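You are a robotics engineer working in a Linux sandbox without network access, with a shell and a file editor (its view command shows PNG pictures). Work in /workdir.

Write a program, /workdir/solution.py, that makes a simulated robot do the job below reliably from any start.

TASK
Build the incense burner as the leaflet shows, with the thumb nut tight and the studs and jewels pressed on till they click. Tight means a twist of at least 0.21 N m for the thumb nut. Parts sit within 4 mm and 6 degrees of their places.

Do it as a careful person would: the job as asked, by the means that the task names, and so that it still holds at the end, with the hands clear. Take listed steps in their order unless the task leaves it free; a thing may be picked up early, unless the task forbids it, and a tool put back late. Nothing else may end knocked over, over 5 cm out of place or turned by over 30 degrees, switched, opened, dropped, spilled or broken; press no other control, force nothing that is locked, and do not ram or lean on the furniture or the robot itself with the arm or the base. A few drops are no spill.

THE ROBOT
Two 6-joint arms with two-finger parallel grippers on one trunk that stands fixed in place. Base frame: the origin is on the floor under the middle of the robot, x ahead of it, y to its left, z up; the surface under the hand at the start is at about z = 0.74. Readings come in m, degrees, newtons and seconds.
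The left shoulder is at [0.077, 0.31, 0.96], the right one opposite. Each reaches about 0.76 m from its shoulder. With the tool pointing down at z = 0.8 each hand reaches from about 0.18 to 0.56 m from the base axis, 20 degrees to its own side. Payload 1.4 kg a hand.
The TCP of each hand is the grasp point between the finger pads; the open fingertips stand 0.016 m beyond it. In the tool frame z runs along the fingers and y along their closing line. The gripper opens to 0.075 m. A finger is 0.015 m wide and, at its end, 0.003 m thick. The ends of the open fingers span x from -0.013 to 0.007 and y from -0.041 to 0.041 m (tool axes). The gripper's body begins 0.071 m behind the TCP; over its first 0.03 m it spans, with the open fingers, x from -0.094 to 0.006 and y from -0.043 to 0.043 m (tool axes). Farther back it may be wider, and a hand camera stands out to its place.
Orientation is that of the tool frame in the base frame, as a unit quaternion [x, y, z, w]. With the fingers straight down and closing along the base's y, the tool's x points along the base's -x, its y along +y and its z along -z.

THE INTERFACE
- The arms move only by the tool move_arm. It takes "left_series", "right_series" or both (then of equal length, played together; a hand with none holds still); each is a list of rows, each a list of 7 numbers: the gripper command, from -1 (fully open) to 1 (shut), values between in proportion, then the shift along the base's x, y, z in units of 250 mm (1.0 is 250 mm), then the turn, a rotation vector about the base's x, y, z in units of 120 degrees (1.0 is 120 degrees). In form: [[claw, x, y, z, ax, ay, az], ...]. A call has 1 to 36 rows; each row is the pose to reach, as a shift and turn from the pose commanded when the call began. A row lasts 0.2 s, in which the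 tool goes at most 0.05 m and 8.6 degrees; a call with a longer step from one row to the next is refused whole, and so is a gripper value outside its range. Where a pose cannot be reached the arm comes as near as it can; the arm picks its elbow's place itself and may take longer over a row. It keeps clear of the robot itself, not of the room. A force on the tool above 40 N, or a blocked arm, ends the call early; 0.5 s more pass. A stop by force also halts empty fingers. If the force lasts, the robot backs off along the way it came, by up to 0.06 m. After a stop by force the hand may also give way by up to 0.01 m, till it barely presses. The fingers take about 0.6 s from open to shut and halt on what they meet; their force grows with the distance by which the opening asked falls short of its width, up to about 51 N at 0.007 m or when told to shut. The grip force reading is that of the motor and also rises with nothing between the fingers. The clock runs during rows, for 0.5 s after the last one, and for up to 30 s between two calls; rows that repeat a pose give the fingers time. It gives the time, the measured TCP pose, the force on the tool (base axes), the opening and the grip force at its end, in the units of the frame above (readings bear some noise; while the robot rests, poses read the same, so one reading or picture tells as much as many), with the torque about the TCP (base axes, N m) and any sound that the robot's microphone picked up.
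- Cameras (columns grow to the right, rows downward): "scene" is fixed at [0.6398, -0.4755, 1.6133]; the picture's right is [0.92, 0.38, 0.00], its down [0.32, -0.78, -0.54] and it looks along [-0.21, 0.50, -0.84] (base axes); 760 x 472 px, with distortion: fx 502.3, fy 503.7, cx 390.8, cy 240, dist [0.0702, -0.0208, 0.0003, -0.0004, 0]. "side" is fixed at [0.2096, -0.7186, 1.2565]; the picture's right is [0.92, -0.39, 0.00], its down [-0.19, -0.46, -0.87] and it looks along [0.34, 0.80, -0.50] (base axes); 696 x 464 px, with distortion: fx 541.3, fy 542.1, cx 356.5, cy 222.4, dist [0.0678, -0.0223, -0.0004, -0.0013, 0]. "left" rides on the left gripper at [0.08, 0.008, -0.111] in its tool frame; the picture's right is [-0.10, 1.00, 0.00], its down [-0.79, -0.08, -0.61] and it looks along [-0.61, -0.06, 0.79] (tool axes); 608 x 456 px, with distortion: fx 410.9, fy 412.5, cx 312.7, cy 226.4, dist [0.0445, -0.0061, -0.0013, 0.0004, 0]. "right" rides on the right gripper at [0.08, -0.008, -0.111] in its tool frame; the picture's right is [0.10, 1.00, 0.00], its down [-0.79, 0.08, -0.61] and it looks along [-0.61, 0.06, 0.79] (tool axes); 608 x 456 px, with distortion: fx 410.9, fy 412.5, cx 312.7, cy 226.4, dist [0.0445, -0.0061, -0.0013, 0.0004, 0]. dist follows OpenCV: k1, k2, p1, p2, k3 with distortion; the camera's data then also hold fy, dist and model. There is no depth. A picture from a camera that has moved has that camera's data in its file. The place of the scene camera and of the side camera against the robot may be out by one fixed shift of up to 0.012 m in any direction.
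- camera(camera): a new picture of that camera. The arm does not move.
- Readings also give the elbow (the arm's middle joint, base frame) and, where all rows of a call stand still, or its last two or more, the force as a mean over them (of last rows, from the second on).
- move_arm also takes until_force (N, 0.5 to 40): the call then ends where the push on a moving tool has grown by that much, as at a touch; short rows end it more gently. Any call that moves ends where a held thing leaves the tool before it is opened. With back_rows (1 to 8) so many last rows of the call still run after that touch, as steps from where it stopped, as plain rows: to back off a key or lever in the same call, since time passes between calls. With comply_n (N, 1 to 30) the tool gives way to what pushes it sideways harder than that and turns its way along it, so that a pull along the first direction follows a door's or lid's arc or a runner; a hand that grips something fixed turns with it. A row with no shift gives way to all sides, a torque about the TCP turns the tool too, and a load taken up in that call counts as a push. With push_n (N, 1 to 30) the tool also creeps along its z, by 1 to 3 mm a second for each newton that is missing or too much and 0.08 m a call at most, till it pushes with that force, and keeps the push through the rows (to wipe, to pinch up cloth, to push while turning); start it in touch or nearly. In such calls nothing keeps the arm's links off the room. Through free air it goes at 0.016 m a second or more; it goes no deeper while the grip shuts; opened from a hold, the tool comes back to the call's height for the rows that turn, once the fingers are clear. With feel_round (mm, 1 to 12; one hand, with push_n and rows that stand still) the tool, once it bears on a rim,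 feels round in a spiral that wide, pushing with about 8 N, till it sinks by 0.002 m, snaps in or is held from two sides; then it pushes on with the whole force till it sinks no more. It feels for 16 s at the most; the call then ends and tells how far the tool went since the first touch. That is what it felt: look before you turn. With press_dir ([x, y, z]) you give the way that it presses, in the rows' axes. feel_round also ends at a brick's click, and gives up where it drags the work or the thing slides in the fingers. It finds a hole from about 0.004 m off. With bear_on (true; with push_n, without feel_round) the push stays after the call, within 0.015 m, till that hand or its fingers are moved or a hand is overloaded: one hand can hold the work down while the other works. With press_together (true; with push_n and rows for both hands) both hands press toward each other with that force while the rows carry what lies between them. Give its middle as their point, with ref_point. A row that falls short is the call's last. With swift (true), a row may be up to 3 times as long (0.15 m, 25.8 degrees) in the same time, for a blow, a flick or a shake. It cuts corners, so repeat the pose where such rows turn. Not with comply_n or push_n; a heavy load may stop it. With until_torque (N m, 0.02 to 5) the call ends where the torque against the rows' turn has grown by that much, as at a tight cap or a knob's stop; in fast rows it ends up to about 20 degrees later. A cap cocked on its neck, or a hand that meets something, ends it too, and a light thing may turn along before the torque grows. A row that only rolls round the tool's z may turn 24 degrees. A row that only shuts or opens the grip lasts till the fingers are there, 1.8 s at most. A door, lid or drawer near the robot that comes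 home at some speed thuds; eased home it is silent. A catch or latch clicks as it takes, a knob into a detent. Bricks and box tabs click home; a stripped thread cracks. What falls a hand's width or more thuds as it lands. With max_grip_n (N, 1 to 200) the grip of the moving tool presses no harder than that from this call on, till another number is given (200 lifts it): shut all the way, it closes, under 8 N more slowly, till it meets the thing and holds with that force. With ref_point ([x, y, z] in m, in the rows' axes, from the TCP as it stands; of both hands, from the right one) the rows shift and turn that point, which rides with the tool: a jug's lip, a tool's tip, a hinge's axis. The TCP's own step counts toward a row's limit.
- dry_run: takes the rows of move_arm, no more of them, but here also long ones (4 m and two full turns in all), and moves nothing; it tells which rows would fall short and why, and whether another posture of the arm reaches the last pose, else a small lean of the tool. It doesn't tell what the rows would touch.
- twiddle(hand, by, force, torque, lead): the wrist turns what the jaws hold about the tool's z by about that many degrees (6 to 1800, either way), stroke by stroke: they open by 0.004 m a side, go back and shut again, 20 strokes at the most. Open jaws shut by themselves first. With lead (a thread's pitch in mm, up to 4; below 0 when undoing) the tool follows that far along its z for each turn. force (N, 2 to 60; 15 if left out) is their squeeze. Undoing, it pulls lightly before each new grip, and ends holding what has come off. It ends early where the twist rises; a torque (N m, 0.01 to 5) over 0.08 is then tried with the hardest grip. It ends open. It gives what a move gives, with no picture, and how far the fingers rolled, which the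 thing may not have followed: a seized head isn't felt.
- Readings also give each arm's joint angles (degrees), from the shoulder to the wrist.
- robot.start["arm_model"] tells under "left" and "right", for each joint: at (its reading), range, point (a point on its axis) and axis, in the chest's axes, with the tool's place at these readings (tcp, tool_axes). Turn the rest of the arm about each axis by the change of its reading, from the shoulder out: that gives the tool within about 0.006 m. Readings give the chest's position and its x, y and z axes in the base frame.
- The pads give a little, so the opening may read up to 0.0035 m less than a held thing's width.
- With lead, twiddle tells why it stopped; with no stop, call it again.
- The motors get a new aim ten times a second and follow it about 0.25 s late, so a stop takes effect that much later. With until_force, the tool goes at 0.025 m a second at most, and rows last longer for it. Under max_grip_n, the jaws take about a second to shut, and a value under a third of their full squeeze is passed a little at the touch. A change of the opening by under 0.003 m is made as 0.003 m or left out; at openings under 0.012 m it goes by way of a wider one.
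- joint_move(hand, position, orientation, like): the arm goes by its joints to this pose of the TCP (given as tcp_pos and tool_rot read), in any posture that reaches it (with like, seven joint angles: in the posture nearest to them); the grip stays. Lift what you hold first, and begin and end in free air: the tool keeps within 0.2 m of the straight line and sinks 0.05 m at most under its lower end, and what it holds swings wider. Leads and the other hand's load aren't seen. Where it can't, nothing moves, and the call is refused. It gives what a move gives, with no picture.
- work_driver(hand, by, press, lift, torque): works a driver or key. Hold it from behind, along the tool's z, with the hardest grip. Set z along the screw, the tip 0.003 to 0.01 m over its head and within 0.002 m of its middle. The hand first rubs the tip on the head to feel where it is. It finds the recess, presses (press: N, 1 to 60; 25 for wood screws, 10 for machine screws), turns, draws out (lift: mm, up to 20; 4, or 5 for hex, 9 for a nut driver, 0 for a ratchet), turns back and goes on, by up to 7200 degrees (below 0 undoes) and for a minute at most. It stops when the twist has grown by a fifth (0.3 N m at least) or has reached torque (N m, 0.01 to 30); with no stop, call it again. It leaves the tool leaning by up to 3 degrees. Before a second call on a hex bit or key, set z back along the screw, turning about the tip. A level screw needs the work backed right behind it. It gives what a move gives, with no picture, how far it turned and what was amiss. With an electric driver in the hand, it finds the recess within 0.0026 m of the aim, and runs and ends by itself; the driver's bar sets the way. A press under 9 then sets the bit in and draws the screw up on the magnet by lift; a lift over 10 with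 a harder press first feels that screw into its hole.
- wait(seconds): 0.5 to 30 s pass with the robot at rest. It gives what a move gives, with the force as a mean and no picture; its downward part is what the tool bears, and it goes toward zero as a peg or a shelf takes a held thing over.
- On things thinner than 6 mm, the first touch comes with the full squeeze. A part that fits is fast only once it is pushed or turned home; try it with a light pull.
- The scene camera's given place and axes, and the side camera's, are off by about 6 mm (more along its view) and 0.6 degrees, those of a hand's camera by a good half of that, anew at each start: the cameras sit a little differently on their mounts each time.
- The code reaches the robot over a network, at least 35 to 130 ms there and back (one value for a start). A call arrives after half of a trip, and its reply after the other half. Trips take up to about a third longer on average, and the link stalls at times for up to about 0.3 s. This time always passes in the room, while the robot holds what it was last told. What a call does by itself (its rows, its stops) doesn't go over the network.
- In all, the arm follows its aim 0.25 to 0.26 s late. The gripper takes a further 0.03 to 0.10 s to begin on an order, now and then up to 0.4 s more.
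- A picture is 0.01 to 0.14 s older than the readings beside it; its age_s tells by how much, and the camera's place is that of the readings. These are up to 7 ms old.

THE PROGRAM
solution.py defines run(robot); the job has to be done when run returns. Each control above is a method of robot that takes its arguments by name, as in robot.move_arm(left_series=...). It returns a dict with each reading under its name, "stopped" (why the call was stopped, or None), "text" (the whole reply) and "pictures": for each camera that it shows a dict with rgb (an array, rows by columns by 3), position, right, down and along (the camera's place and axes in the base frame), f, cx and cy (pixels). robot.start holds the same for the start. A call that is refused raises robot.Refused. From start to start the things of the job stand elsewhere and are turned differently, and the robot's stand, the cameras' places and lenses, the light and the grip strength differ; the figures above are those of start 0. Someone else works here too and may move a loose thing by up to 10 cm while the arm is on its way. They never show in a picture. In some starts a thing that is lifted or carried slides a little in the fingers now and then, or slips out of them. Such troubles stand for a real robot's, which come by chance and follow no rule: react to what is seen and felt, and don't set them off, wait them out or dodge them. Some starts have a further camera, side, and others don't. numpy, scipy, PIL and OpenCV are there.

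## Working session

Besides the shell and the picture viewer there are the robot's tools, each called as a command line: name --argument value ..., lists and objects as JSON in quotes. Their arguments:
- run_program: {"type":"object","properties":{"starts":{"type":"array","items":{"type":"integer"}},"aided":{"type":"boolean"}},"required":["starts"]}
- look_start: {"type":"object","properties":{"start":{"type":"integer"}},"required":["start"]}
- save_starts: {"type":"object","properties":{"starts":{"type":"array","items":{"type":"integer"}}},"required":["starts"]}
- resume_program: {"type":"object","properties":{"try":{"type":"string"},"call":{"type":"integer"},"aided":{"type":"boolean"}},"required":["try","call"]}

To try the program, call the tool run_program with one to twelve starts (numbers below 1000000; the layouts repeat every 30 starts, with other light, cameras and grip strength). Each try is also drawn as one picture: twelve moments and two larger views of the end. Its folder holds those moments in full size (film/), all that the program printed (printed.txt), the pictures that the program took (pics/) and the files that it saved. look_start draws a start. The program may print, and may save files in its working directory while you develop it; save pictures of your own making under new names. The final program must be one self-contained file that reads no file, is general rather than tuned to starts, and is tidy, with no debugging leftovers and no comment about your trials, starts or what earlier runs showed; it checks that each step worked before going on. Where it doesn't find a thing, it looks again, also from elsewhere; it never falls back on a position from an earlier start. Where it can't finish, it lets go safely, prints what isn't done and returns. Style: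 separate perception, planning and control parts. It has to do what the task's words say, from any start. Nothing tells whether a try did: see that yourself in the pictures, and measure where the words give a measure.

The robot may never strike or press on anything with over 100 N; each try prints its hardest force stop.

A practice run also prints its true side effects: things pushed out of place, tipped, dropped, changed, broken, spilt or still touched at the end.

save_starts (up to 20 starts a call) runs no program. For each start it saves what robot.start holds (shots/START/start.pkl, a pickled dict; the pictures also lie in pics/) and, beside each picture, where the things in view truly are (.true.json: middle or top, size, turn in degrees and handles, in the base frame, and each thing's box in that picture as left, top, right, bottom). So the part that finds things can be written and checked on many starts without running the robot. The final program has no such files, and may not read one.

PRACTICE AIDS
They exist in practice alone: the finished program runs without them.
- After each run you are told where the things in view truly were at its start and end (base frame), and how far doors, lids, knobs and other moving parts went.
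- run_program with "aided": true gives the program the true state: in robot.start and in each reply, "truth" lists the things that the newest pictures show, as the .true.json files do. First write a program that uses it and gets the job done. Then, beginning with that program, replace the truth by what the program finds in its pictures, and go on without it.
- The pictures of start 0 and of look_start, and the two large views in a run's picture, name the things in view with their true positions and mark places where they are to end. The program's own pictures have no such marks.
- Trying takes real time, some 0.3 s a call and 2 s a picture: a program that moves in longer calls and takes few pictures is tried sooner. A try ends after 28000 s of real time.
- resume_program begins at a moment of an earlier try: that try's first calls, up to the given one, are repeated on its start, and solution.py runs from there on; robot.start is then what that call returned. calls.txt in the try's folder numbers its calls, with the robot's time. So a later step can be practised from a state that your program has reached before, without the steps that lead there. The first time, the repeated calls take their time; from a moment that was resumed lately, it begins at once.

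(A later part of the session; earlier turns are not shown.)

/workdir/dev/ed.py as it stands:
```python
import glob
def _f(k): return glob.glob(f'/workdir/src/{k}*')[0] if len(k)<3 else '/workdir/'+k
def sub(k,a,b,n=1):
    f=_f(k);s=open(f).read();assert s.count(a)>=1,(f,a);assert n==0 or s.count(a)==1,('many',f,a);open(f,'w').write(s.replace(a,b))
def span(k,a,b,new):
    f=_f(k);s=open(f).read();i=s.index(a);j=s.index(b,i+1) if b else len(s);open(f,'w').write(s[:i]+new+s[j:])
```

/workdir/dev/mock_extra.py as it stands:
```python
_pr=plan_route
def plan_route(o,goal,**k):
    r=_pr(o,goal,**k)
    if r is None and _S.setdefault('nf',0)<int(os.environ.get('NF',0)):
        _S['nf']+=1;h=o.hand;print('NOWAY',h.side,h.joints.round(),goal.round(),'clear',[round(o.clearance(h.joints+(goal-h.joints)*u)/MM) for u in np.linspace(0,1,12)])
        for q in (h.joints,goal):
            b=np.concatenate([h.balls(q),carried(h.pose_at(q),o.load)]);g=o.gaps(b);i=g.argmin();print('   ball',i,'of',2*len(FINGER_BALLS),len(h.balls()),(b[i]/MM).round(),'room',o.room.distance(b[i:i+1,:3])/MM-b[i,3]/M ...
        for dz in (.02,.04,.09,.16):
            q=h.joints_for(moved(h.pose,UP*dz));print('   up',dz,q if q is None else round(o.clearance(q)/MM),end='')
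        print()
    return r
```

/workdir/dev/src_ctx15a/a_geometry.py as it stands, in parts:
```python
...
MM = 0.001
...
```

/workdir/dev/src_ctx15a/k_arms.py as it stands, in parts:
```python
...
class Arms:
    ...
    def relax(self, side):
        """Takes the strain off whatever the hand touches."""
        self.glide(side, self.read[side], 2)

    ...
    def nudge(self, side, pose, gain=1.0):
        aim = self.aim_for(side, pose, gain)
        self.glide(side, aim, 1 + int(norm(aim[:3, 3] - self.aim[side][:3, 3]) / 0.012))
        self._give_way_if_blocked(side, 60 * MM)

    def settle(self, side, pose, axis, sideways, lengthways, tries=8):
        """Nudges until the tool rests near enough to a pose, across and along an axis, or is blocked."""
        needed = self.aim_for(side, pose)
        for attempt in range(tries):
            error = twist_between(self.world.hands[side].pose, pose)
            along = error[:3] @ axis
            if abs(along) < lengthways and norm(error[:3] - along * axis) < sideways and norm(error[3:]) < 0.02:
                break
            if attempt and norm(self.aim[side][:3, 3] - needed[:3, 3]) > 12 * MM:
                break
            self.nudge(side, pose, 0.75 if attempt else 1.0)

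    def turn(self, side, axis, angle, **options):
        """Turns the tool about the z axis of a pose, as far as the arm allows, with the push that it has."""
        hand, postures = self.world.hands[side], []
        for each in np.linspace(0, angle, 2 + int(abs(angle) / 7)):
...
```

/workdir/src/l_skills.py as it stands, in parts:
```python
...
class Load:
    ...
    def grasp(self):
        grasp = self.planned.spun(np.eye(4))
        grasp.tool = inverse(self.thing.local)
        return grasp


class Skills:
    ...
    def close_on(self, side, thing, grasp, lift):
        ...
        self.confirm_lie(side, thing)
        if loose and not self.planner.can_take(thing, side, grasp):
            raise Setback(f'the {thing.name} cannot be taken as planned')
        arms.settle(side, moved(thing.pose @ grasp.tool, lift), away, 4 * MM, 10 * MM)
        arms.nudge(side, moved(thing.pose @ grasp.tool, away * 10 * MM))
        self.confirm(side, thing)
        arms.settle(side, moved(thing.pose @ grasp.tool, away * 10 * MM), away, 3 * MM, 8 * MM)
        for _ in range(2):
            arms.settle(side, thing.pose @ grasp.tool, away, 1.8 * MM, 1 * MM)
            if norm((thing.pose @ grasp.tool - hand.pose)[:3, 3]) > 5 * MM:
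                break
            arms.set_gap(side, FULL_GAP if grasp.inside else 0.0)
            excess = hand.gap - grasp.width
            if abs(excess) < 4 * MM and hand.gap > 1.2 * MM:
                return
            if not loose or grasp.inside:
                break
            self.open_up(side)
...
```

```bash
cd /workdir; grep -n "settle(" src/*.py; cat > /tmp/e3.py <<'E'
from ed import *
sub('k','''    def settle(self, side, pose, axis, sideways, lengthways, tries=8):
''','''    def settle(self, side, pose, axis, sideways, lengthways, tries=8, most_push=math.inf):
''')
sub('k','''            self.nudge(side, pose, 0.75 if attempt else 1.0)
''','''            self.nudge(side, pose, 0.75 if attempt else 1.0)
            if attempt and self.reply[f'{side}_force'][2] > most_push:
                self.relax(side)
                break
''')
sub('l','''            arms.settle(side, thing.pose @ grasp.tool, away, 1.8 * MM, 1 * MM)
''','''            arms.settle(side, thing.pose @ grasp.tool, away, 1.8 * MM, 1 * MM, most_push=10 if loose else math.inf)
''')
E
PYTHONPATH=dev python /tmp/e3.py; sed -n '/^\[141\]/,/^\[149\]/p;/^\[183\]/,/^\[191\]/p' runs/057_start338/log.txt | grep -v "foot" | cut -c1-130;  for s in 258 272 274 245; do echo == $s; grep "##" runs/057_start$s/log.txt | grep  "stud\|SETB" | grep -v "survey\|fit stud\|DONE" | cut -c1-100; done
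```

```text
src/k_arms.py:164:    def settle(self, side, pose, axis, sideways, lengthways, tries=8):
src/l_skills.py:231:        arms.settle(side, moved(thing.pose @ grasp.tool, lift), away, 4 * MM, 10 * MM)
src/l_skills.py:234:        arms.settle(side, moved(thing.pose @ grasp.tool, away * 10 * MM), away, 3 * MM, 8 * MM)
src/l_skills.py:236:            arms.settle(side, thing.pose @ grasp.tool, away, 1.8 * MM, 1 * MM)
src/m_fitting.py:31:        self.arms.settle(self.side, self.tool_at(self.seat.gate + above_gate, beside), self.seat.away, tolerance, 1.8 * MM)
src/m_fitting.py:126:            self.arms.settle(self.side, self.tool_at(2 * MM), UP, self.AIM, 1.2 * MM)
src/m_fitting.py:310:        self.arms.settle(self.side, tool, UP, 1.5 * MM, 1.8 * MM)
[141]       nudge l [0.1 1.2 0.2] -> [ 0.2  0.1 -1.6 -0.   0.2 -0. ] F [1.7, -3.6, -0.4]
[142]       nudge l [ 0.9  3.8 23.1] -> [ 0.8 -0.6  3.5 -0.2 -0.4  0. ] F [0.1, -1.0, 0.6]
[143]     fit left stud n172 sup 0.77 surprise 0.7 [-0.3 -0.4  0.  -0.2 -0.1  0.1]
[144]       nudge l [ 1.4  1.2 13.4] -> [ 0.   0.5 -0.1  0.1  0.  -0.4] F [-2.6, 4.7, 0.1]
[145]      gap l 0.0 -> 3.0 58.3
[146]     fit left stud n150 sup 0.79 surprise 0.4 [ 0.1  0.1  0.   0.1 -0.4 -0.1]
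[148]     fit left stud n151 sup 0.85 surprise 0.4 [ 0.1 -0.1 -0.1 -0.1 -0.1  0.1]
[148] ## pass cost 4.7 [ 331. -182.  959.]
[149]    TEXT move_arm stopped in row 9 (left hand): the held thing left the tool; the commanded pose is now the measured one ['he
[183]     fit left stud n150 sup 0.80 surprise 1.5 [ 0.5 -0.9 -0.2  0.  -0.  -0.3]
[184]       nudge l [-1.6  0.7  9.7] -> [-2.   0.9  5.8  1.2  0.4  0.2] F [-3.5, -1.5, 5.2]
[185]       nudge l [-2.   0.9  5.8] -> [-2.   1.   5.3  1.5  0.8  0.1] F [-4.0, -5.2, 9.1]
[186]       nudge l [-2.   1.   5.3] -> [-1.8  0.8  4.7  1.5  0.7  0. ] F [-2.9, -7.3, 12.6]
[187]       nudge l [-1.8  0.8  4.7] -> [-1.8  0.9  4.5  1.3  0.8  0.1] F [-3.6, -8.2, 13.2]
[188]      gap l 0.0 -> 3.4 58.8
[189]     fit left stud n97 sup 0.38 surprise 1.2 [-0.  -0.6 -0.4 -1.5 -0.   0.2]
[189]     fit left stud n133 sup 0.72 surprise 3.7 [-0.1  7.4  1.2 -0.3 -0.  -1.8]
[190]    TEXT move_arm stopped in row 5 (left hand): the held thing left the tool; the commanded pose is now the measured one ['st
[190] ## SETBACK the left arm was stopped (stopped in row 5 (left hand): the held thing left the tool; the commanded pose is now t
[192]      gap l 18.4 -> 18.1 0.1
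[192] ## move stud right cost 15.0 tilt 55 [ 358. -165.  746.] to [438.  45. 760.]
[194]      gap r 18.4 -> 18.4 0.0
[197]     fit right stud n151 sup 0.56 surprise 1.0 [ 0.9  0.3 -1.4 -0.3  0.   0.2]
[197]     fit right stud n151 sup 0.57 surprise 1.1 [ 1.   0.3 -2.  -0.5  0.   0.1]
[197]     fit right stud n151 sup 0.56 surprise 0.8 [ 0.1  0.2 -1.1 -0.3  0.   0. ]
[197] ## SETBACK the stud lies another way round
[197] ## move stud right cost 21.3 tilt 0 [ 358. -159.  746.] to [280. -19. 746.]
[200]     fit right stud n161 sup 0.73 surprise 1.9 [ 0.1 -2.   1.3 -0.2  0.   0.4]
[200]     fit right stud n157 sup 0.73 surprise 0.4 [-0.  -0.   0.  -0.   0.   0.2]
[201]      gap r 27.8 -> 28.1 0.0
[204]     fit right stud n172 sup 0.66 surprise 0.7 [ 0.   0.3  0.2 -0.1  0.  -0.3]
[204]     fit right stud n172 sup 0.66 surprise 0.2 [ 0.1  0.4  0.1 -0.   0.  -0.8]
[204]     fit right stud n171 sup 0.65 surprise 0.2 [ 0.   0.  -0.  -0.   0.  -0.1]
[205]       nudge r [-7.6  1.7 24.2] -> [ 0.2 -0.7  1.3  0.  -0.5  0. ] F [0.8, -0.7, 0.9]
[206]     fit right stud n151 sup 0.75 surprise 1.2 [ 0.6 -0.4 -0.5  0.  -0.   0.1]
[207]       nudge r [-2.9 -0.1 11.4] -> [-0.5 -1.4  2.5 -0.4 -0.  -0.3] F [-1.8, -2.4, 4.3]
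[208]       nudge r [-0.5 -1.4  2.5] -> [-0.5 -1.2  2.4 -0.4  0.1 -0.3] F [-2.1, -1.7, 6.9]
[209]       nudge r [-0.5 -1.2  2.4] -> [-0.3 -1.1  2.2 -0.3  0.4 -0.1] F [-3.6, -1.4, 9.0]
[210]       nudge r [-0.3 -1.1  2.2] -> [-0.3 -1.   2.2 -0.3  0.4 -0.1] F [-3.9, -1.4, 11.5]
[211]       nudge r [-0.3 -1.   2.2] -> [-0.3 -0.7  2.  -0.3  0.2 -0.1] F [-4.7, -1.1, 15.3]
[212]       nudge r [-0.3 -0.7  2. ] -> [-0.3 -0.6  1.9 -0.3  0.2 -0.1] F [-4.3, -0.6, 17.9]
[213]       nudge r [-0.3 -0.6  1.9] -> [-0.4 -0.9  1.8 -0.2 -0.2 -0.1] F [-5.7, -0.9, 21.0]
[214]       nudge r [-0.4 -0.9  1.8] -> [-0.5 -0.7  1.8 -0.3 -0.1 -0.1] F [-5.2, -1.5, 20.0]
[215]      gap r 0.0 -> 12.2 58.1
[216]     fit right stud n96 sup 0.71 surprise 1.5 [-0.1  0.4  0.6  1.5 -0.1 -0.6]
[218]     fit right stud n95 sup 0.70 surprise 0.5 [ 0.1  0.3 -0.4 -0.1  0.  -0.1]
[218]     fit right stud n95 sup 0.73 surprise 1.0 [ 0.2  1.  -1.1  0.3 -0.  -1.2]
[218] ## lay stud right [280. -26. 761.] lie 90
[220]     fit right stud n95 sup 0.78 surprise 1.2 [-0.  -0.4  0.4  0.3 -0.  -0.4]
[222]     fit right stud n94 sup 0.80 surprise 0.6 [-0.1 -0.2  0.2  0.1 -0.  -0.1]
[227]      gap r 23.8 -> 24.1 0.0
[229]     fit right stud n170 sup 0.64 surprise 0.3 [-0.4 -0.4 -0.1 -0.   0.  -0.4]
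[229]     fit right stud n170 sup 0.64 surprise 0.2 [-0.4 -0.4 -0.1 -0.   0.  -0.4]
[229] ## move stud right cost 14.3 tilt 70 [279. -21. 746.] to [322.  45. 759.]
[230]      gap r 18.4 -> 18.2 0.0
[232]     fit right stud n160 sup 0.76 surprise 1.2 [ 0.4 -0.4 -0.2 -0.1  0.   0.3]
[232]     fit right stud n160 sup 0.76 surprise 0.4 [ 0.  -0.  -0.2 -0.   0.   0.1]
[233]       nudge r [-1.3  2.  26. ] -> [ 0.3  2.5  1.   0.4 -0.1  0. ] F [-0.1, -0.5, 1.0]
[234]     fit right stud n160 sup 0.76 surprise 1.3 [ 0.8 -0.3 -0.  -0.1  0.   0.1]
[235]       nudge r [-0.3  3.2  1.1] -> [-1.3 -1.7 -2.7 -0.1  0.2 -0.1] F [-0.3, 0.7, 0.2]
[236]       nudge r [-1.3 -1.7  7.3] -> [ 0.2 -0.1  2.  -0.1 -0.1 -0.1] F [-1.4, -1.5, 1.4]
[237]       nudge r [ 0.2 -0.1  2. ] -> [ 0.2 -0.1  2.  -0.2 -0.   0.1] F [-1.5, -0.8, 1.2]
[238]       nudge r [ 0.2 -0.1  2. ] -> [ 0.2 -0.1  2.  -0.2 -0.  -0.1] F [-0.4, 0.6, 2.1]
[239]       nudge r [ 0.2 -0.1  2. ] -> [ 0.2 -0.1  1.9 -0.3 -0.   0.1] F [-0.7, -0.8, 3.1]
[240]       nudge r [ 0.2 -0.1  1.9] -> [ 0.2 -0.1  1.8 -0.1  0.   0. ] F [0.2, 2.4, 1.9]
[241]       nudge r [ 0.2 -0.1  1.8] -> [ 0.2 -0.1  1.8 -0.1  0.   0. ] F [0.6, 1.9, 2.6]
[242]       nudge r [ 0.2 -0.1  1.8] -> [ 0.2 -0.1  1.7 -0.1  0.   0. ] F [0.2, 1.7, 3.9]
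[243]       nudge r [ 0.2 -0.1  1.7] -> [ 0.3  0.   1.6 -0.1  0.   0. ] F [0.5, 2.4, 4.3]
[244]      gap r 0.0 -> 3.4 57.6
[245]     fit right stud n138 sup 0.69 surprise 1.0 [-0.   0.2 -0.2 -0.6 -0.   0.7]
[245]     fit right stud n138 sup 0.71 surprise 1.3 [-0.2  0.3 -2.3 -2.9 -0.   0.8]
[247]     fit right stud n138 sup 0.66 surprise 0.8 [-0.1  0.1 -0.4 -0.3 -0.   0.1]
[247]     fit right stud n135 sup 0.67 surprise 1.0 [-0.2  0.2 -1.8 -1.4 -0.   0.2]
[247] ## pass cost 3.8 [ 372. -131. 1020.]
[250]     fit right stud n139 sup 0.72 surprise 0.8 [ 0.3  0.3 -0.3  0.1  0.2  0.1]
[251]      gap l 27.8 -> 27.9 0.1
[254]     fit left stud n137 sup 0.80 surprise 1.3 [5.5 2.4 0.4 0.  0.1 0.8]
[255]       nudge l [-3.7 -2.3  0.6] -> [-1.9 -0.7 -0.4 -0.1 -0.3 -0.2] F [-1.2, -0.8, 0.0]
[256]       nudge l [-22.3  13.9  -0.8] -> [ 0.1  1.4  1.1  0.2  0.  -0.2] F [-1.3, 0.8, 0.1]
[257]     fit left stud n133 sup 0.76 surprise 1.0 [-1.   1.5 -0.5  0.1  0.1 -0.1]
[258]       nudge l [-7.2  6.4  1.4] -> [-0.5 -0.3 -2.1  0.3  0.2  0.2] F [-0.4, 2.0, 0.5]
[259]       nudge l [-0.5 -0.3 -2.1] -> [ 0.8 -0.  -0.8 -0.1  0.1  0.3] F [-0.4, 0.0, 3.2]
[260]      gap l 0.0 -> 12.2 58.2
[262]      gap r 10.4 -> 10.4 0.0
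[264]     fit left stud n98 sup 0.66 surprise 0.9 [ 0.3 -1.5  0.3 -0.3 -0.4 -0.3]
[264]     fit left stud n99 sup 0.70 surprise 1.0 [ 0.4 -2.5  0.2 -0.7 -1.  -2.7]
[265] ## fit stud left cost 0.6 tilt 14 [-34.  47.  84.  35.   3. -19.]
[268]     fit left stud n93 sup 0.73 surprise 2.0 [ 0.2 -0.   0.2 -0.5 -1.4 -0. ]
[268]     look stud AT [ 0.8  1.5 17.1  1.9 -0.5 -0. ] F [0.9, 0.0, 0.1]
[269]       nudge l [ 6.3 -0.6 13.9] -> [ 0.5  1.  -0.4  0.   0.1  0. ] F [-0.6, 1.5, 0.4]
[269]     hover stud AT [-1.  -5.1  2.6 -0.1  0.  -0. ] F [-0.6, 1.5, 0.4]
[270]     sink stud AT [-0.3 -4.1 -0.5 -0.  -0.1 -0. ] F [-1.3, 0.6, 2.1]
[271]      lean [ 0.  0. -3.] F [-0.9, 0.8, 2.7]
[272]     fit left stud n95 sup 0.78 surprise 0.6 [ 0.   0.1  0.1 -0.2 -0.2 -0. ]
[272]     look stud AT [-0.7 -4.  -0.3  0.2 -0.1 -0. ] F [-0.9, 0.8, 2.7]
[272]     bears_on_gate stud AT [-0.8 -4.3 -0.   0.2 -0.1 -0. ] F [-0.9, 0.8, 2.7]
[273]      lean [-0. -0.  0.] F [-0.1, 0.0, 1.0]
[274]     sink stud AT [-2.4 -7.5  2.9 -0.6  0.4 -0. ] F [0.0, 1.2, -0.6]
[275]       nudge l [-7.3  2.2 -2.1] -> [ 0.7 -1.9  3.1 -0.4 -0.6  0.1] F [0.3, 0.0, -0.1]
[276]       nudge l [ 0.7 -1.9  3.1] -> [ 0.8 -0.8  2.6 -0.3 -0.   0.1] F [-5.5, 3.3, 0.5]
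[277]       nudge l [ 0.8 -0.8  2.6] -> [ 0.7 -1.3  2.1 -0.5 -0.1  0.1] F [-0.6, -0.5, 1.1]
[278]       nudge l [ 0.7 -1.3  2.1] -> [ 0.4  0.   0.6 -0.1 -0.2  0. ] F [2.7, -1.8, -0.1]
[278]     hover stud AT [-0.   0.5  5.6  0.2 -0.1 -0. ] F [2.7, -1.8, -0.1]
[279]     fit left stud n100 sup 0.75 surprise 0.8 [ 0.2 -0.  -0.  -0.5 -0.9 -0. ]
[279]     look stud AT [ 0.5  0.2  4.8  1.  -0.5 -0. ] F [2.7, -1.8, -0.1]
[279]     hover stud AT [ 0.5  0.2  4.8  1.  -0.5 -0. ] F [2.7, -1.8, -0.1]
[280]     sink stud AT [ 0.5  0.3 -1.   1.1 -0.4  0. ] F [-0.2, 0.1, 1.6]
[281]      lean [ 0.  0. -3.] F [0.1, 0.1, 3.4]
[282]      lean [ 0.  0. -7.] F [-0.9, 0.2, 5.7]
[283]     fit left stud n79 sup 0.72 surprise 0.8 [-0.1  0.1 -0.   0.2  0.5  0. ]
[283]     look stud AT [ 0.1  0.4 -3.7  0.5 -0.2  0. ] F [-0.9, 0.2, 5.7]
[284]      lean [  0.    0.1 -14. ] F [0.7, -0.3, 14.0]
[285]    TEXT move_arm None ['heard: snap']
[285]      lean [  0.    0.1 -18.5] F [-0.9, 0.3, 14.9]
[286]      lean [ 0.  0. -4.] F [0.0, 0.9, 1.8]
[287]      gap l 21.8 -> 22.0 0.1
[288]      lean [0. 0. 0.] F [-0.6, -0.6, 0.4]
[290]     fit left stud n124 sup 0.83 surprise 1.8 [ 0.2 -0.4  0.7  0.1  0.1  0. ]
[290] ## DONE stud [-0.1 -0.2  0.5 -0.1  0.1 -0. ] clicked cpu 189
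[290] ## search stud
[292]     fit left liner None
[292]     fit left liner None
[292]     fit left body None
[292]     fit left body None
[292]     fit left capital None
[292]     fit left capital None
[292]     fit left strip None
[292]     fit left strip None
[292]     fit left lid None
[292]     fit left lid None
[292]     fit left neck None
[292]     fit left neck None
[292] ## move stud left cost 11.2 tilt 0 [332. 514. 746.] to [280. -19. 746.]
[294]     fit left stud n160 sup 0.71 surprise 1.0 [ 0.7 -1.4  0.5  0.  -0.1  0.2]
[294]     fit left stud n160 sup 0.72 surprise 0.3 [ 0.2  0.  -0.1  0.1 -0.1  0.2]
[295]      gap l 27.8 -> 28.5 0.1
[298]     fit left stud n191 sup 0.70 surprise 0.7 [-0.5  0.8 -0.   0.2 -0.   0. ]
[298]     fit left stud n191 sup 0.69 surprise 0.6 [-0.5  1.2 -0.4  0.2  0.  -0. ]
[298]     fit left stud n191 sup 0.70 surprise 0.5 [ 0.   0.2 -0.2  0.1  0.  -0. ]
[299]       nudge l [ 1.1 -0.9 26.1] -> [ 0.4  0.6  0.5 -0.1  0.1 -0.2] F [-0.3, -0.2, 0.4]
[300]     fit left stud n186 sup 0.73 surprise 1.0 [-0.3  0.9 -0.3  0.1 -0.   0.1]
[301]       nudge l [ 0.7 -0.3 10.8] -> [ 0.7 -0.3  1.9 -0.  -0.1 -0.1] F [-0.8, -0.4, 5.8]
[302]       nudge l [ 0.7 -0.3  1.9] -> [ 0.5 -0.1  1.9 -0.  -0.1 -0.1] F [1.0, -0.1, 5.5]
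[303]       nudge l [ 0.5 -0.1  1.9] -> [ 0.5  0.   1.8 -0.  -0.1 -0.1] F [0.3, -0.3, 7.1]
[304]       nudge l [0.5 0.  1.8] -> [ 0.6 -0.2  1.7 -0.  -0.1 -0.1] F [0.2, 0.4, 7.9]
[305]       nudge l [ 0.6 -0.2  1.7] -> [ 0.5 -0.2  1.6  0.1 -0.  -0. ] F [0.7, -0.6, 8.2]
[306]       nudge l [ 0.5 -0.2  1.6] -> [ 0.4 -0.1  1.6 -0.1 -0.2 -0.1] F [-0.5, -1.4, 7.4]
[307]       nudge l [ 0.4 -0.1  1.6] -> [ 0.2  0.   1.3 -0.1 -0.2 -0.1] F [-1.1, -2.2, 10.4]
[308]       nudge l [0.2 0.  1.3] -> [ 0.8 -0.5  1.  -0.  -0.1 -0.1] F [-1.6, -1.1, 8.8]
[309]      gap l 0.0 -> 12.2 58.0
[310]     fit left stud n128 sup 0.71 surprise 1.1 [ 0.3  0.1  0.3  0.7 -0.3  0.5]
[312]     fit left stud n128 sup 0.76 surprise 0.5 [ 0.1  0.2 -0.1  0.2 -0.1  0.2]
[312] ## lay stud left [280. -26. 758.] lie 90
[315]     fit left stud n131 sup 0.81 surprise 1.1 [ 0.3  0.1  0.3 -0.1 -0.  -0.2]
[317]     fit left stud n129 sup 0.73 surprise 0.7 [ 0.   0.3  0.6 -0.2  0.   0.1]
[322]      gap l 23.8 -> 23.9 0.0
[324]     fit left stud n189 sup 0.72 surprise 1.0 [-1.6  1.5 -1.   0.2 -0.   0.9]
[324] ## move stud right cost 11.4 tilt 65 [279. -18. 746.] to [322.  45. 759.]
[327]      gap r 18.4 -> 18.4 0.0
[330]     fit right stud n158 sup 0.79 surprise 1.6 [ 0.7 -0.4 -0.4 -0.1 -0.   0.2]
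[330]     fit right stud n158 sup 0.78 surprise 0.5 [ 0.  -0.  -0.4 -0.  -0.   0. ]
[331]       nudge r [-4.9  3.3  0.6] -> [ 0.5 -0.  -0.5 -0.5  0.1  0.4] F [-0.1, 0.5, 0.1]
[332]       nudge r [ 0.5 -0.  24.5] -> [ 2.3  0.3  1.8  0.2 -0.1 -0. ] F [0.0, -0.1, 0.9]
[333]     fit right stud n157 sup 0.78 surprise 0.7 [ 0.2 -0.2 -0.2 -0.1 -0.   0.1]
[334]       nudge r [ 2.2  0.4 11.8] -> [ 0.7 -0.2  2.3 -0.  -0.3  0.1] F [1.0, 2.1, 3.5]
[335]       nudge r [ 0.7 -0.2  2.3] -> [ 0.5 -0.1  2.2 -0.  -0.3  0.1] F [0.4, 0.6, 3.8]
[336]       nudge r [ 0.5 -0.1  2.2] -> [ 0.6 -0.2  2.1 -0.2 -0.   0.1] F [-0.4, -1.5, 2.3]
[337]       nudge r [ 0.6 -0.2  2.1] -> [ 0.4 -0.1  2.  -0.2 -0.   0.1] F [-0.2, -1.8, 3.2]
[338]       nudge r [ 0.4 -0.1  2. ] -> [ 0.2  0.1  2.  -0.1 -0.1 -0. ] F [1.3, 1.9, 4.2]
[339]       nudge r [0.2 0.1 2. ] -> [ 0.2 -0.   1.9 -0.1 -0.1 -0. ] F [1.1, -0.3, 4.3]
[340]       nudge r [ 0.2 -0.   1.9] -> [ 1.  -0.4  1.9 -0.1 -0.2  0. ] F [1.2, 2.4, 4.9]
[341]       nudge r [ 1.  -0.4  1.9] -> [-0.2 -0.1  1.4  0.  -0.1  0. ] F [0.3, 2.0, 4.1]
[342]      gap r 0.0 -> 3.2 58.1
[343]     fit right stud n134 sup 0.70 surprise 1.2 [-0.   0.3 -0.2 -1.3 -0.   0.3]
[343]     fit right stud n138 sup 0.72 surprise 1.0 [-0.1  0.2 -1.4 -3.6 -0.1  0.5]
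[345]     fit right stud n134 sup 0.73 surprise 0.8 [-0.   0.1 -0.5 -0.4 -0.  -0. ]
[345] ## pass cost 4.1 [ 479.  -92. 1014.]
[348]     fit right stud n135 sup 0.71 surprise 0.8 [0.1 0.2 0.1 0.1 0.1 0. ]
[349]      gap l 27.8 -> 27.9 0.1
[352]     fit left stud n124 sup 0.77 surprise 1.8 [ 0.4 -5.5 -2.9  0.2  0.4 -0.6]
[353]       nudge l [0.3 4.3 3.5] -> [-0.6  0.8 -1.8  0.   0.4 -0.1] F [-0.9, 1.6, -1.5]
[354]       nudge l [-19.4  17.    1.4] -> [-0.1  0.3  1.9 -0.1 -0.2  0. ] F [0.1, 0.7, 0.0]
[355]     fit left stud n131 sup 0.73 surprise 1.4 [2.  0.7 0.9 0.2 0.2 0.2]
[356]       nudge l [-8.6  5.7  3.1] -> [-0.7 -1.  -0.3  0.1 -0.1 -0.3] F [-1.3, 0.6, 0.5]
[357]      gap l 0.0 -> 12.0 58.0
[359]      gap r 10.4 -> 10.4 0.0
[361]     fit left stud n97 sup 0.79 surprise 1.3 [ 1.7 -0.8  1.6 -0.8 -0.9 -0.2]
[362] ## fit stud left cost 0.3 tilt 14 [-45.  31. 114.  22.  -5.  14.]
[365]     fit left stud n98 sup 0.71 surprise 1.8 [ 0.9 -1.5 -2.1 -0.   0.2 -0. ]
[365]     fit left stud n98 sup 0.72 surprise 1.4 [ 1.3 -2.3 -3.   0.4  0.4 -0. ]
[365]     look stud AT [-1.7 -0.8 14.9  0.5  0.1  0. ] F [0.0, 0.0, -0.3]
[366]       nudge l [ 1.7 -4.5 11.9] -> [-0.3 -0.2  0.1 -0.2  0.2 -0.3] F [-0.4, 0.0, 0.6]
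[366]     hover stud AT [ 0.4 -5.3  3.1  0.2 -0.2  0. ] F [-0.4, 0.0, 0.6]
[367]     sink stud AT [ 0.2 -5.1 -0.3  0.2 -0.1 -0. ] F [-1.5, 1.7, 2.8]
< truncated lines 202-399 >
... 0.1 -0.   0.3]
[424]     fit left strip None
[424]     fit left strip None
[424]     fit left lid None
[424]     fit left lid None
[424]     fit left neck None
[424]     fit left neck None
[424]     fit left stud None
[426]     fit left liner None
[426]     fit left liner None
[426]     fit left body None
[426]     fit left body None
[426]     fit left capital None
[426]     fit left capital None
[426]     fit left strip None
[426]     fit left strip None
[426]     fit left lid None
[426]     fit left lid None
[426]     fit left neck n227 sup 0.66 surprise 1.3 [-1.   1.1 -0.2  0.  -0.2 -0. ]
[426]     fit left neck n227 sup 0.67 surprise 0.9 [-1.6  1.2  0.3 -0.  -0.3 -0. ]
[428]     fit left liner None
[428]     fit left liner None
[428]     fit left body None
[428]     fit left body None
[428]     fit left capital None
[428]     fit left capital None
[428]     fit left strip None
[428]     fit left strip None
[428]     fit left lid None
[428]     fit left lid None
[428]     fit left neck None
[428]     fit left neck None
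[430]     fit left liner None
[430]     fit left liner None
[430]     fit left body None
[430]     fit left body None
[430]     fit left capital None
[430]     fit left capital None
[430]     fit left strip None
[430]     fit left strip None
[430]     fit left lid None
[430]     fit left lid None
[430]     fit left neck n213 sup 0.68 surprise 1.2 [ 1.5 -2.3  1.  -0.1 -0.2 -0. ]
[430]     fit left neck n213 sup 0.68 surprise 0.7 [ 1.4 -2.3  1.1  0.  -0.2 -0. ]
[432]     fit left liner None
[432]     fit left liner None
[432]     fit left body None
[432]     fit left body None
[432]     fit left capital n113 sup 0.83 surprise 1.2 [-0.4  1.7 -0.9  0.3  0.1 -0.1]
[432]     fit left strip n110 sup 0.86 surprise 2.1 [-1.2  0.6 -0.2  0.1 -0.1 -0.5]
[432]     fit left lid None
[432]     fit left lid None
[432]     fit left neck None
[432]     fit left neck None
[432]     fit left stud n87 sup 0.27 surprise 4.8 [-3.8 -2.8 -1.8 -0.  -0.1 -0. ]
[434]     fit left liner None
[434]     fit left liner None
[434]     fit left body None
[434]     fit left body None
[434]     fit left capital None
[434]     fit left capital None
[434]     fit left strip n58 sup 0.87 surprise 1.0 [-0.3  0.9 -0.6  0.2 -0.1 -0.1]
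[434]     fit left lid None
[434]     fit left lid None
[434]     fit left neck None
[434]     fit left neck None
[434] ## move stud right cost 11.4 tilt 0 [212. -84. 746.] to [260.  39. 746.]
[437]     fit right stud None
[437]     fit right stud n168 sup 0.16 surprise 2.0 [ 4.4 -0.7  0.   0.7 -5.1 10.1]
[437]     fit right liner None
[437]     fit right liner None
[437]     fit right body n16 sup 0.69 surprise 3.4 [ 4.   1.6  0.1 -0.2 -0.3  0.5]
[437]     fit right body n18 sup 0.78 surprise 1.0 [-4.7  1.3 -0.4  0.   0.   2. ]
[437]     fit right capital None
[437]     fit right capital None
[437]     fit right strip n112 sup 0.86 surprise 5.5 [-1.7  1.  -0.8  0.5 -0.4 -0.6]
[437]     fit right lid None
[437]     fit right lid None
[437]     fit right neck None
[437]     fit right neck None
[437] ## SETBACK the stud is not where it was
[437] ## search stud
[439]     fit right liner None
[439]     fit right liner None
[439]     fit right body n17 sup 0.64 surprise 1.9 [ 1.3 -0.5  1.2 -0.1 -0.2  0.1]
[439]     fit right body n16 sup 0.79 surprise 0.8 [ 3.8 -0.3  0.2 -0.  -0.   1.9]
[439]     fit right capital None
[439]     fit right capital None
[439]     fit right strip n110 sup 0.90 surprise 4.2 [-1.5  0.5 -0.6  0.2 -0.2 -0.3]
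[439]     fit right lid None
[439]     fit right lid None
[439]     fit right neck None
[439]     fit right neck None
[439]     fit right stud None
[442]     fit left liner None
[442]     fit left liner None
[442]     fit left body None
[442]     fit left body None
[442]     fit left capital n179 sup 0.78 surprise 0.8 [-0.   0.   0.1 -0.1 -0.1  0.3]
[442]     fit left strip n101 sup 0.84 surprise 1.3 [-0.9  0.2  0.7 -0.1 -0.  -0.3]
[442]     fit left lid None
[442]     fit left lid None
[442]     fit left neck None
[442]     fit left neck None
[442]     fit left stud n120 sup 0.28 surprise 3.7 [-2.2 -3.2 -0.1 -0.  -0.  -0. ]
[445]     fit right liner None
[445]     fit right liner None
[445]     fit right body None
[445]     fit right body None
[445]     fit right capital None
[445]     fit right capital None
[445]     fit right strip n104 sup 0.82 surprise 2.1 [-2.  -0.8  1.2  0.  -0.1 -0.3]
[445]     fit right lid None
[445]     fit right lid None
[445]     fit right neck None
[445]     fit right neck None
[445] ## move stud right cost 14.4 tilt 0 [212. -82. 749.] to [260.  39. 746.]
[447]     fit right stud n173 sup 0.73 surprise 0.4 [-0.2  0.1 -0.1  0.1  0.   0.1]
[447]     fit right stud n174 sup 0.73 surprise 0.3 [ 0.   0.  -0.1  0.1 -0.   0.1]
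[448]      gap r 27.8 -> 28.1 0.1
[451]     fit right stud n172 sup 0.65 surprise 1.2 [ 0.2 -1.6 -0.1 -0.2  0.2 -0.2]
[451]     fit right stud n172 sup 0.65 surprise 0.5 [ 0.2 -1.6  0.  -0.8  0.7 -0.7]
[451]     fit right stud n172 sup 0.65 surprise 0.2 [ 0.  -0.  -0.  -0.1  0.1 -0.1]
[452]       nudge r [ 0.9  5.8 26.4] -> [-0.8  1.7 -1.2  0.   0.  -0. ] F [-0.3, 0.7, 1.0]
[453]     fit right stud n171 sup 0.69 surprise 1.6 [ 0.6 -0.6  0.7  0.1  0.   0.1]
[453]     fit right stud n171 sup 0.69 surprise 0.6 [ 0.6 -0.6  0.6  0.3 -0.   0.2]
[454]       nudge r [-0.8  3.6  8. ] -> [ 0.2  1.1  3.3  0.   0.3 -0.3] F [-0.2, 0.4, 4.4]
[455]       nudge r [0.2 1.1 3.3] -> [0.4 0.9 3.1 0.5 0.3 0.1] F [0.3, 0.6, 3.8]
[456]       nudge r [0.4 0.9 3.1] -> [0.3 1.1 3.  0.4 0.2 0.1] F [0.3, -0.4, 4.6]
[457]       nudge r [0.3 1.1 3. ] -> [-0.1  1.3  2.8  0.4  0.3  0. ] F [-0.2, -0.3, 5.8]
[458]       nudge r [-0.1  1.3  2.8] -> [ 0.4  1.1  2.8  0.3  0.3 -0.1] F [0.8, -0.6, 7.3]
[459]       nudge r [0.4 1.1 2.8] -> [ 0.1  1.3  2.5  0.4  0.3 -0.1] F [0.9, -0.4, 7.9]
[460]      gap r 0.0 -> 12.3 57.9
[461]     fit right stud n119 sup 0.69 surprise 2.1 [0.1 0.3 1.  1.5 1.8 0.1]
[461]     fit right stud n120 sup 0.71 surprise 0.9 [0.1 0.2 0.7 2.8 2.8 0.4]
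[463]     fit right stud n121 sup 0.63 surprise 0.8 [-0.1  0.2  0.7  0.1 -0.2  0.1]
[463]     fit right stud n122 sup 0.66 surprise 1.0 [-0.4  0.6  2.6 -0.3 -1.9  0.6]
[463] ## lay stud right [260.  33. 758.] lie 90
[466]     fit right stud n119 sup 0.77 surprise 0.7 [-0.  -0.1  0.   0.3 -0.   0.1]
[468]     fit right stud n121 sup 0.60 surprise 0.7 [ 0.  -0.2  0.   0.3  0.  -0. ]
[468]     fit right stud n120 sup 0.62 surprise 0.7 [ 0.1 -1.1  0.4  2.5  0.  -0. ]
[473]      gap r 23.8 -> 23.9 0.1
[475]     fit right stud n168 sup 0.69 surprise 0.5 [ 0.3 -1.3  0.1 -0.1 -0.   0.7]
[475]     fit right stud n168 sup 0.69 surprise 0.4 [ 0.3 -1.4  0.1 -0.1 -0.   0.8]
[475] ## move stud left cost 11.7 tilt 60 [259.  39. 746.] to [419. -60. 750.]
[477]      gap l 18.4 -> 18.2 0.0
[480]     fit left stud n159 sup 0.79 surprise 1.8 [-0.6 -0.6  0.4  0.   0.  -0.5]
[480]     fit left stud n159 sup 0.79 surprise 0.6 [-0.1 -0.  -0.2  0.   0.  -0.2]
[481]       nudge l [ 0.3 -2.7 25. ] -> [ 0.6 -0.6  0.5 -0.2  0.1  0.2] F [0.4, -0.1, 0.6]
[482]     fit left stud n160 sup 0.76 surprise 0.5 [-0.1 -0.1 -0.1  0.1  0.  -0. ]
[483]       nudge l [ 0.7 -0.6 10.6] -> [-0.3  0.9  1.7  0.3  0.2 -0.1] F [-1.0, 0.5, 2.7]
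[484]       nudge l [-0.3  0.9  1.7] -> [-0.8  0.1  2.   0.6  0.2 -0.1] F [3.0, -4.9, 0.1]
[485]       nudge l [-0.8  0.1  2. ] -> [-0.   1.   1.7  0.4  0.1 -0.1] F [0.6, -1.9, 3.1]
[486]       nudge l [-0.   1.   1.7] -> [-0.3  1.   1.6  0.2 -0.1 -0. ] F [0.9, -2.4, 3.1]
[487]       nudge l [-0.3  1.   1.6] -> [-0.3  1.   1.4  0.3 -0.  -0. ] F [-2.3, 1.9, 3.0]
[488]       nudge l [-0.3  1.   1.4] -> [-0.   1.1  1.5  0.2  0.1 -0.2] F [-0.9, 1.2, 3.1]
[489]       nudge l [-0.   1.1  1.5] -> [-0.1  1.   1.5  0.4  0.2 -0.1] F [-0.6, 2.2, 1.9]
[490]       nudge l [-0.1  1.   1.5] -> [-0.4  0.7  1.4  0.4 -0.   0.1] F [-1.1, -0.3, 2.4]
[491]      gap l 0.0 -> 3.2 58.6
[492]     fit left stud n134 sup 0.73 surprise 1.0 [ 0.  -0.4 -0.3  1.   0.  -0.3]
[494]     fit left stud n135 sup 0.75 surprise 0.9 [-0.1 -0.1 -0.6  0.5 -0.   0.1]
[494] ## lay stud left [416. -52. 768.] lie 145
[497]     fit left stud n136 sup 0.70 surprise 0.6 [-0.1 -0.  -0.1 -0.2  0.2 -0.1]
[497]     fit left stud n128 sup 0.77 surprise 0.6 [-0.6 -0.5 -0.5 -2.1  2.8 -1.4]
[499]     fit left stud n136 sup 0.77 surprise 0.4 [-0.2 -0.2 -0.2 -0.1  0.1 -0. ]
[501]     fit left stud n136 sup 0.78 surprise 0.5 [-0.3 -0.2 -0.1 -0.   0.1 -0. ]
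[504]      gap l 14.4 -> 14.3 0.0
[506]     fit left stud n193 sup 0.74 surprise 1.7 [ 0.2  0.   1.4 -2.5 -0.  -1.8]
[506] ## move stud right cost 5.7 tilt 5 [422. -61. 749.] to [322. 161. 759.]
[509]      gap r 18.4 -> 18.1 0.2
[511]     fit right stud n170 sup 0.67 surprise 0.7 [ 0.4  0.2  0.1  0.4 -0.1  0.3]
[511]     fit right stud n169 sup 0.69 surprise 1.0 [ 0.5  0.1  0.1  2.7 -0.2  1.9]
[511]     fit right stud n170 sup 0.65 surprise 0.8 [-0.  -0.   0.   0.4 -0.1  0.3]
[512]       nudge r [-0.5  7.4 29.3] -> [-0.5  0.5 -0.5 -0.  -0.3  0. ] F [0.9, 0.0, 0.3]
[513]     fit right stud n168 sup 0.71 surprise 1.0 [ 0.1 -0.3  0.1 -0.1 -0.1 -0.1]
[514]       nudge r [-1.8  2.7  9.1] -> [-0.2 -0.2 -0.  -0.1  0.4  0.2] F [0.3, -0.9, 0.8]
[515]      gap r 0.0 -> 3.4 58.0
[516]     fit right stud n107 sup 0.86 surprise 1.2 [1.  0.2 0.3 0.4 0.3 0.3]
[518]     fit right stud n105 sup 0.92 surprise 0.8 [ 0.5  0.1 -0.1  0.2  0.1  0.1]
[518] ## pass cost 5.7 [504. 199. 872.]
[521]     fit right stud n105 sup 0.85 surprise 0.9 [-0.1  0.3  0.2  0.   0.1  0.3]
[522]      gap l 27.8 -> 28.1 0.0
[525]     fit left stud n128 sup 0.80 surprise 0.5 [ 0.2 -1.9 -0.8  0.  -0.  -0.1]
[526]       nudge l [-1.3 25.6 -3.7] -> [ 1.2  0.1 -3.4  0.1  0.4 -0. ] F [2.3, 0.9, -1.0]
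[527]     fit left stud n144 sup 0.79 surprise 0.7 [ 0.5 -0.9 -0.2  0.1  0.   0. ]
[528]       nudge l [ 0.7  0.8 -3.4] -> [-0.3 -0.5 -0.6  0.   0.3  0.1] F [2.4, 1.3, -0.9]
[529]       nudge l [-0.2  9.4 -2.2] -> [-0.7 -0.1  0.  -0.5 -0.1 -0.1] F [-2.7, -0.2, -0.4]
[530]      gap l 0.0 -> 12.0 58.0
[532]      gap r 10.4 -> 10.4 0.2
[534]     fit left stud n122 sup 0.86 surprise 1.4 [-0.2  0.7  0.1  1.6 -0.1 -0.5]
[536] ## fit stud left cost 1.2 tilt 28 [-21.  16. 140.   8. -24.  49.]
[540]     fit left stud n122 sup 0.74 surprise 0.8 [-0.3  0.7  0.3 -0.2 -0.1  0. ]
[540]     look stud AT [ 0.8 -1.3 16.2  0.   0.1  0. ] F [0.2, -0.1, -0.8]
[541]       nudge l [-4.2  0.8 13.2] -> [-1.9  0.1 -1.1  0.1  0.2  0. ] F [-0.5, 1.2, 0.5]
[542]       nudge l [-1.9  0.1 -1.1] -> [-1.5  0.3 -1.5  0.2  0.3 -0.1] F [-1.7, -0.2, 0.5]
[543]       nudge l [-1.5  0.3 -1.5] -> [ 0.   0.7 -0.9  0.1 -0.1 -0.1] F [-1.3, -0.8, -3.7]
[543]     hover stud AT [ 0.7 -5.6  2.1 -0.1 -0.1  0. ] F [-1.3, -0.8, -3.7]
[544]     sink stud AT [-0.4 -7.   0.4 -0.3  0.  -0. ] F [-1.8, 1.6, 8.0]
[545]      lean [-0.  0. -3.] F [-0.9, 0.1, 8.5]
[546]     fit left stud n124 sup 0.75 surprise 0.7 [-0.   0.4  0.   0.1 -0.1  0. ]
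[546]     look stud AT [-0.8 -6.6  0.5 -0.3  0.2  0. ] F [-0.9, 0.1, 8.5]
[546]     bears_on_gate stud AT [-1.5 -6.7  0.  -0.3  0.3  0. ] F [-0.9, 0.1, 8.5]
[547]      lean [ 0. -0.  0.] F [0.2, 0.5, 2.3]
[548]     sink stud AT [-1.2 -4.   5.   0.1  0.2  0. ] F [0.4, 0.5, -0.6]
[549]       nudge l [ 4.1 -1.  -0.1] -> [ 2.3 -0.8  2.1 -0.  -0.3 -0. ] F [-1.4, 0.8, -0.8]
[550]       nudge l [ 2.3 -0.8  2.1] -> [-0.6 -0.2  0.2  0.  -0.1 -0.1] F [1.0, -0.3, -0.4]
[550]     hover stud AT [-0.2  0.6  5.2 -0.1 -0.  -0. ] F [1.0, -0.3, -0.4]
[551]     fit left stud n124 sup 0.81 surprise 0.5 [ 0.  -0.2  0.  -0.7 -0.1  0. ]
[551]     look stud AT [ 0.4  0.7  5.2 -0.   0.5  0. ] F [1.0, -0.3, -0.4]
[552]       nudge l [-0.7  0.6  2.1] -> [ 0.2 -0.5  1.6 -0.2 -0.2  0.2] F [0.2, 1.6, 1.0]
[552]     hover stud AT [-0.6 -0.3  4.7 -0.2  0.2 -0. ] F [0.2, 1.6, 1.0]
[553]     sink stud AT [-1.  -0.4 -1.9 -0.2  0.2  0. ] F [-0.8, 0.5, 4.2]
[554]      lean [-0.  0. -3.] F [-0.8, -0.6, 0.6]
[555]      lean [-0.  0. -7.] F [0.2, -1.4, 4.8]
[556]     fit left stud n106 sup 0.67 surprise 1.0 [ 0.   0.1 -0.1  0.6  0.2  0. ]
[556]     fit left stud n112 sup 0.70 surprise 1.1 [-0.5  2.2  0.6  7.2  1.3  0. ]
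[556]     look stud AT [-0.2  0.1 -3.4 -0.1 -0.5  0. ] F [0.2, -1.4, 4.8]
[557]      lean [ -0.   0. -14.] F [1.0, -0.3, 10.7]
[558]    TEXT move_arm None ['heard: snap']
[558]      lean [ -0.    0.  -18.5] F [1.5, -0.3, 13.0]
[559]      lean [-0.  0. -4.] F [1.1, -0.2, -1.3]
[560]      gap l 21.8 -> 22.0 0.1
[561]      lean [0. 0. 0.] F [1.1, 0.1, -1.3]
[563]     fit left stud n147 sup 0.77 surprise 2.4 [-0.1 -0.3  1.1  0.1  0.1  0. ]
[563] ## DONE stud [ 0.1  0.3  0.8  0.  -0.1 -0. ] clicked cpu 369
[563] ## ALL DONE
[564] cpu 369
== 258
[40] ## SETBACK the bead is not where it was
[105] ## move stud right cost 6.4 tilt 15 [666. -15. 749.] to [329.  -1. 760.]
[131] ## SETBACK the stud is not in the fingers
[173] ## move stud right cost 5.7 tilt 0 [ 396. -367.  749.] to [329.  -1. 760.]
[229] ## move stud right cost 7.7 tilt 30 [ 565. -421.  749.] to [ 329. -118.  760.]
[284] ## search stud
[298] ## search room for stud
[318] ## move stud right cost 8.2 tilt 20 [ 686. -252.  749.] to [ 446. -116.  760.]
== 272
[56] ## move stud right cost 1.0 tilt 5 [359.   7. 749.] to [ 399. -400.  750.]
[68] ## lay stud right [ 387. -400.  767.] lie 145
[78] ## move stud right cost 2.2 tilt -5 [360.  52. 749.] to [419. 180. 750.]
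[93] ## lay stud right [409. 180. 767.] lie 145
[129] ## move stud left cost 4.6 tilt 5 [419. 182. 749.] to [310.  -7. 760.]
[160] ## SETBACK the foot is not where it was
[213] ## move stud right cost 4.8 tilt 0 [ 402. -403.  749.] to [427. 100. 760.]
[270] ## move stud left cost 5.9 tilt 20 [675.  39. 749.] to [311. -17. 760.]
[332] ## move stud right cost 6.4 tilt 25 [ 457. -225.  749.] to [310.  98. 760.]
== 274
[37] ## move stud right cost 0.7 tilt -10 [349.  38. 749.] to [ 359. -220.  750.]
[40] ## SETBACK the stud is not where it was
[40] ## move stud left cost 2.6 tilt 20 [351.  40. 749.] to [399. 420. 750.]
[51] ## lay stud left [386. 418. 766.] lie 145
[84] ## move stud left cost 4.5 tilt 0 [398. 417. 749.] to [445.  27. 760.]
[140] ## move stud right cost 5.0 tilt 0 [347. 192. 749.] to [329. 143. 760.]
[196] ## move stud right cost 5.9 tilt 0 [379. -83. 749.] to [329. 145. 760.]
[250] ## move stud left cost 9.1 tilt 55 [524. -98. 749.] to [330. 143. 760.]
== 245
[37] ## move stud left cost 0.4 tilt 5 [357. 117. 749.] to [399. 440. 750.]
[47] ## lay stud left [387. 440. 767.] lie 145
[69] ## SETBACK the left arm was stopped (stopped in row 5 (left hand): the held thing left the tool
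[97] ## move stud left cost 4.8 tilt 0 [400. 439. 749.] to [436.  33. 760.]
[161] ## move stud left cost 5.2 tilt 0 [448. 242. 749.] to [320.  34. 760.]
[217] ## move stud left cost 7.7 tilt 25 [622. 154. 749.] to [320. 150. 760.]
[272] ## search stud
[276] ## search room for stud
[296] ## move stud right cost 4.6 tilt 5 [626. -71. 749.] to [434. 148. 760.]
```

```bash
cd /workdir; python dev/mock.py 'runs/054_start272/cp/0331*' | cut -c1-200; cat src/*.py > solution.py; python -c "import solution"; awk 'length>125' solution.py | wc -l; grep -n "open(\|pickle\|print(\|truth" solution.py; cp -r src dev/src_ctx15b; cp solution.py dev/solution_058.py; sed -n 1,32p solution.py
```

```text
054_start272 ok calls 688 cpu 34 moves 19 {}
0
1605:def way_into_the_open(obstacles, joints, margin):
1624:    escape = way_into_the_open(obstacles, joints, margin)
3217:        print('The incense burner is built.', *(f'One {thing.name} has not clicked.' for thing in job.unclicked()))
3219:        print(f'The incense burner is not finished from this step of the leaflet on: {setback}.')
"""Builds the incense burner of the leaflet with two arms.

Sections: geometry, the kit's shapes, the robot's model, perception, planning,
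control, and the steps of the job. Lengths are metres and angles degrees,
except in the shape tables (millimetres) and in twists (radians).
"""
import collections
import contextlib
import functools
import itertools
import math
import os
import re

os.environ.setdefault('OPENBLAS_NUM_THREADS', '1')

import cv2
import numpy as np

cv2.setNumThreads(1)

# =============================================================================
# Geometry
# =============================================================================

MM = 0.001
TABLE_Z = 0.74
UP = np.array([0.0, 0.0, 1.0])


def norm(v):
    return math.sqrt(float(np.dot(v, v)))
```

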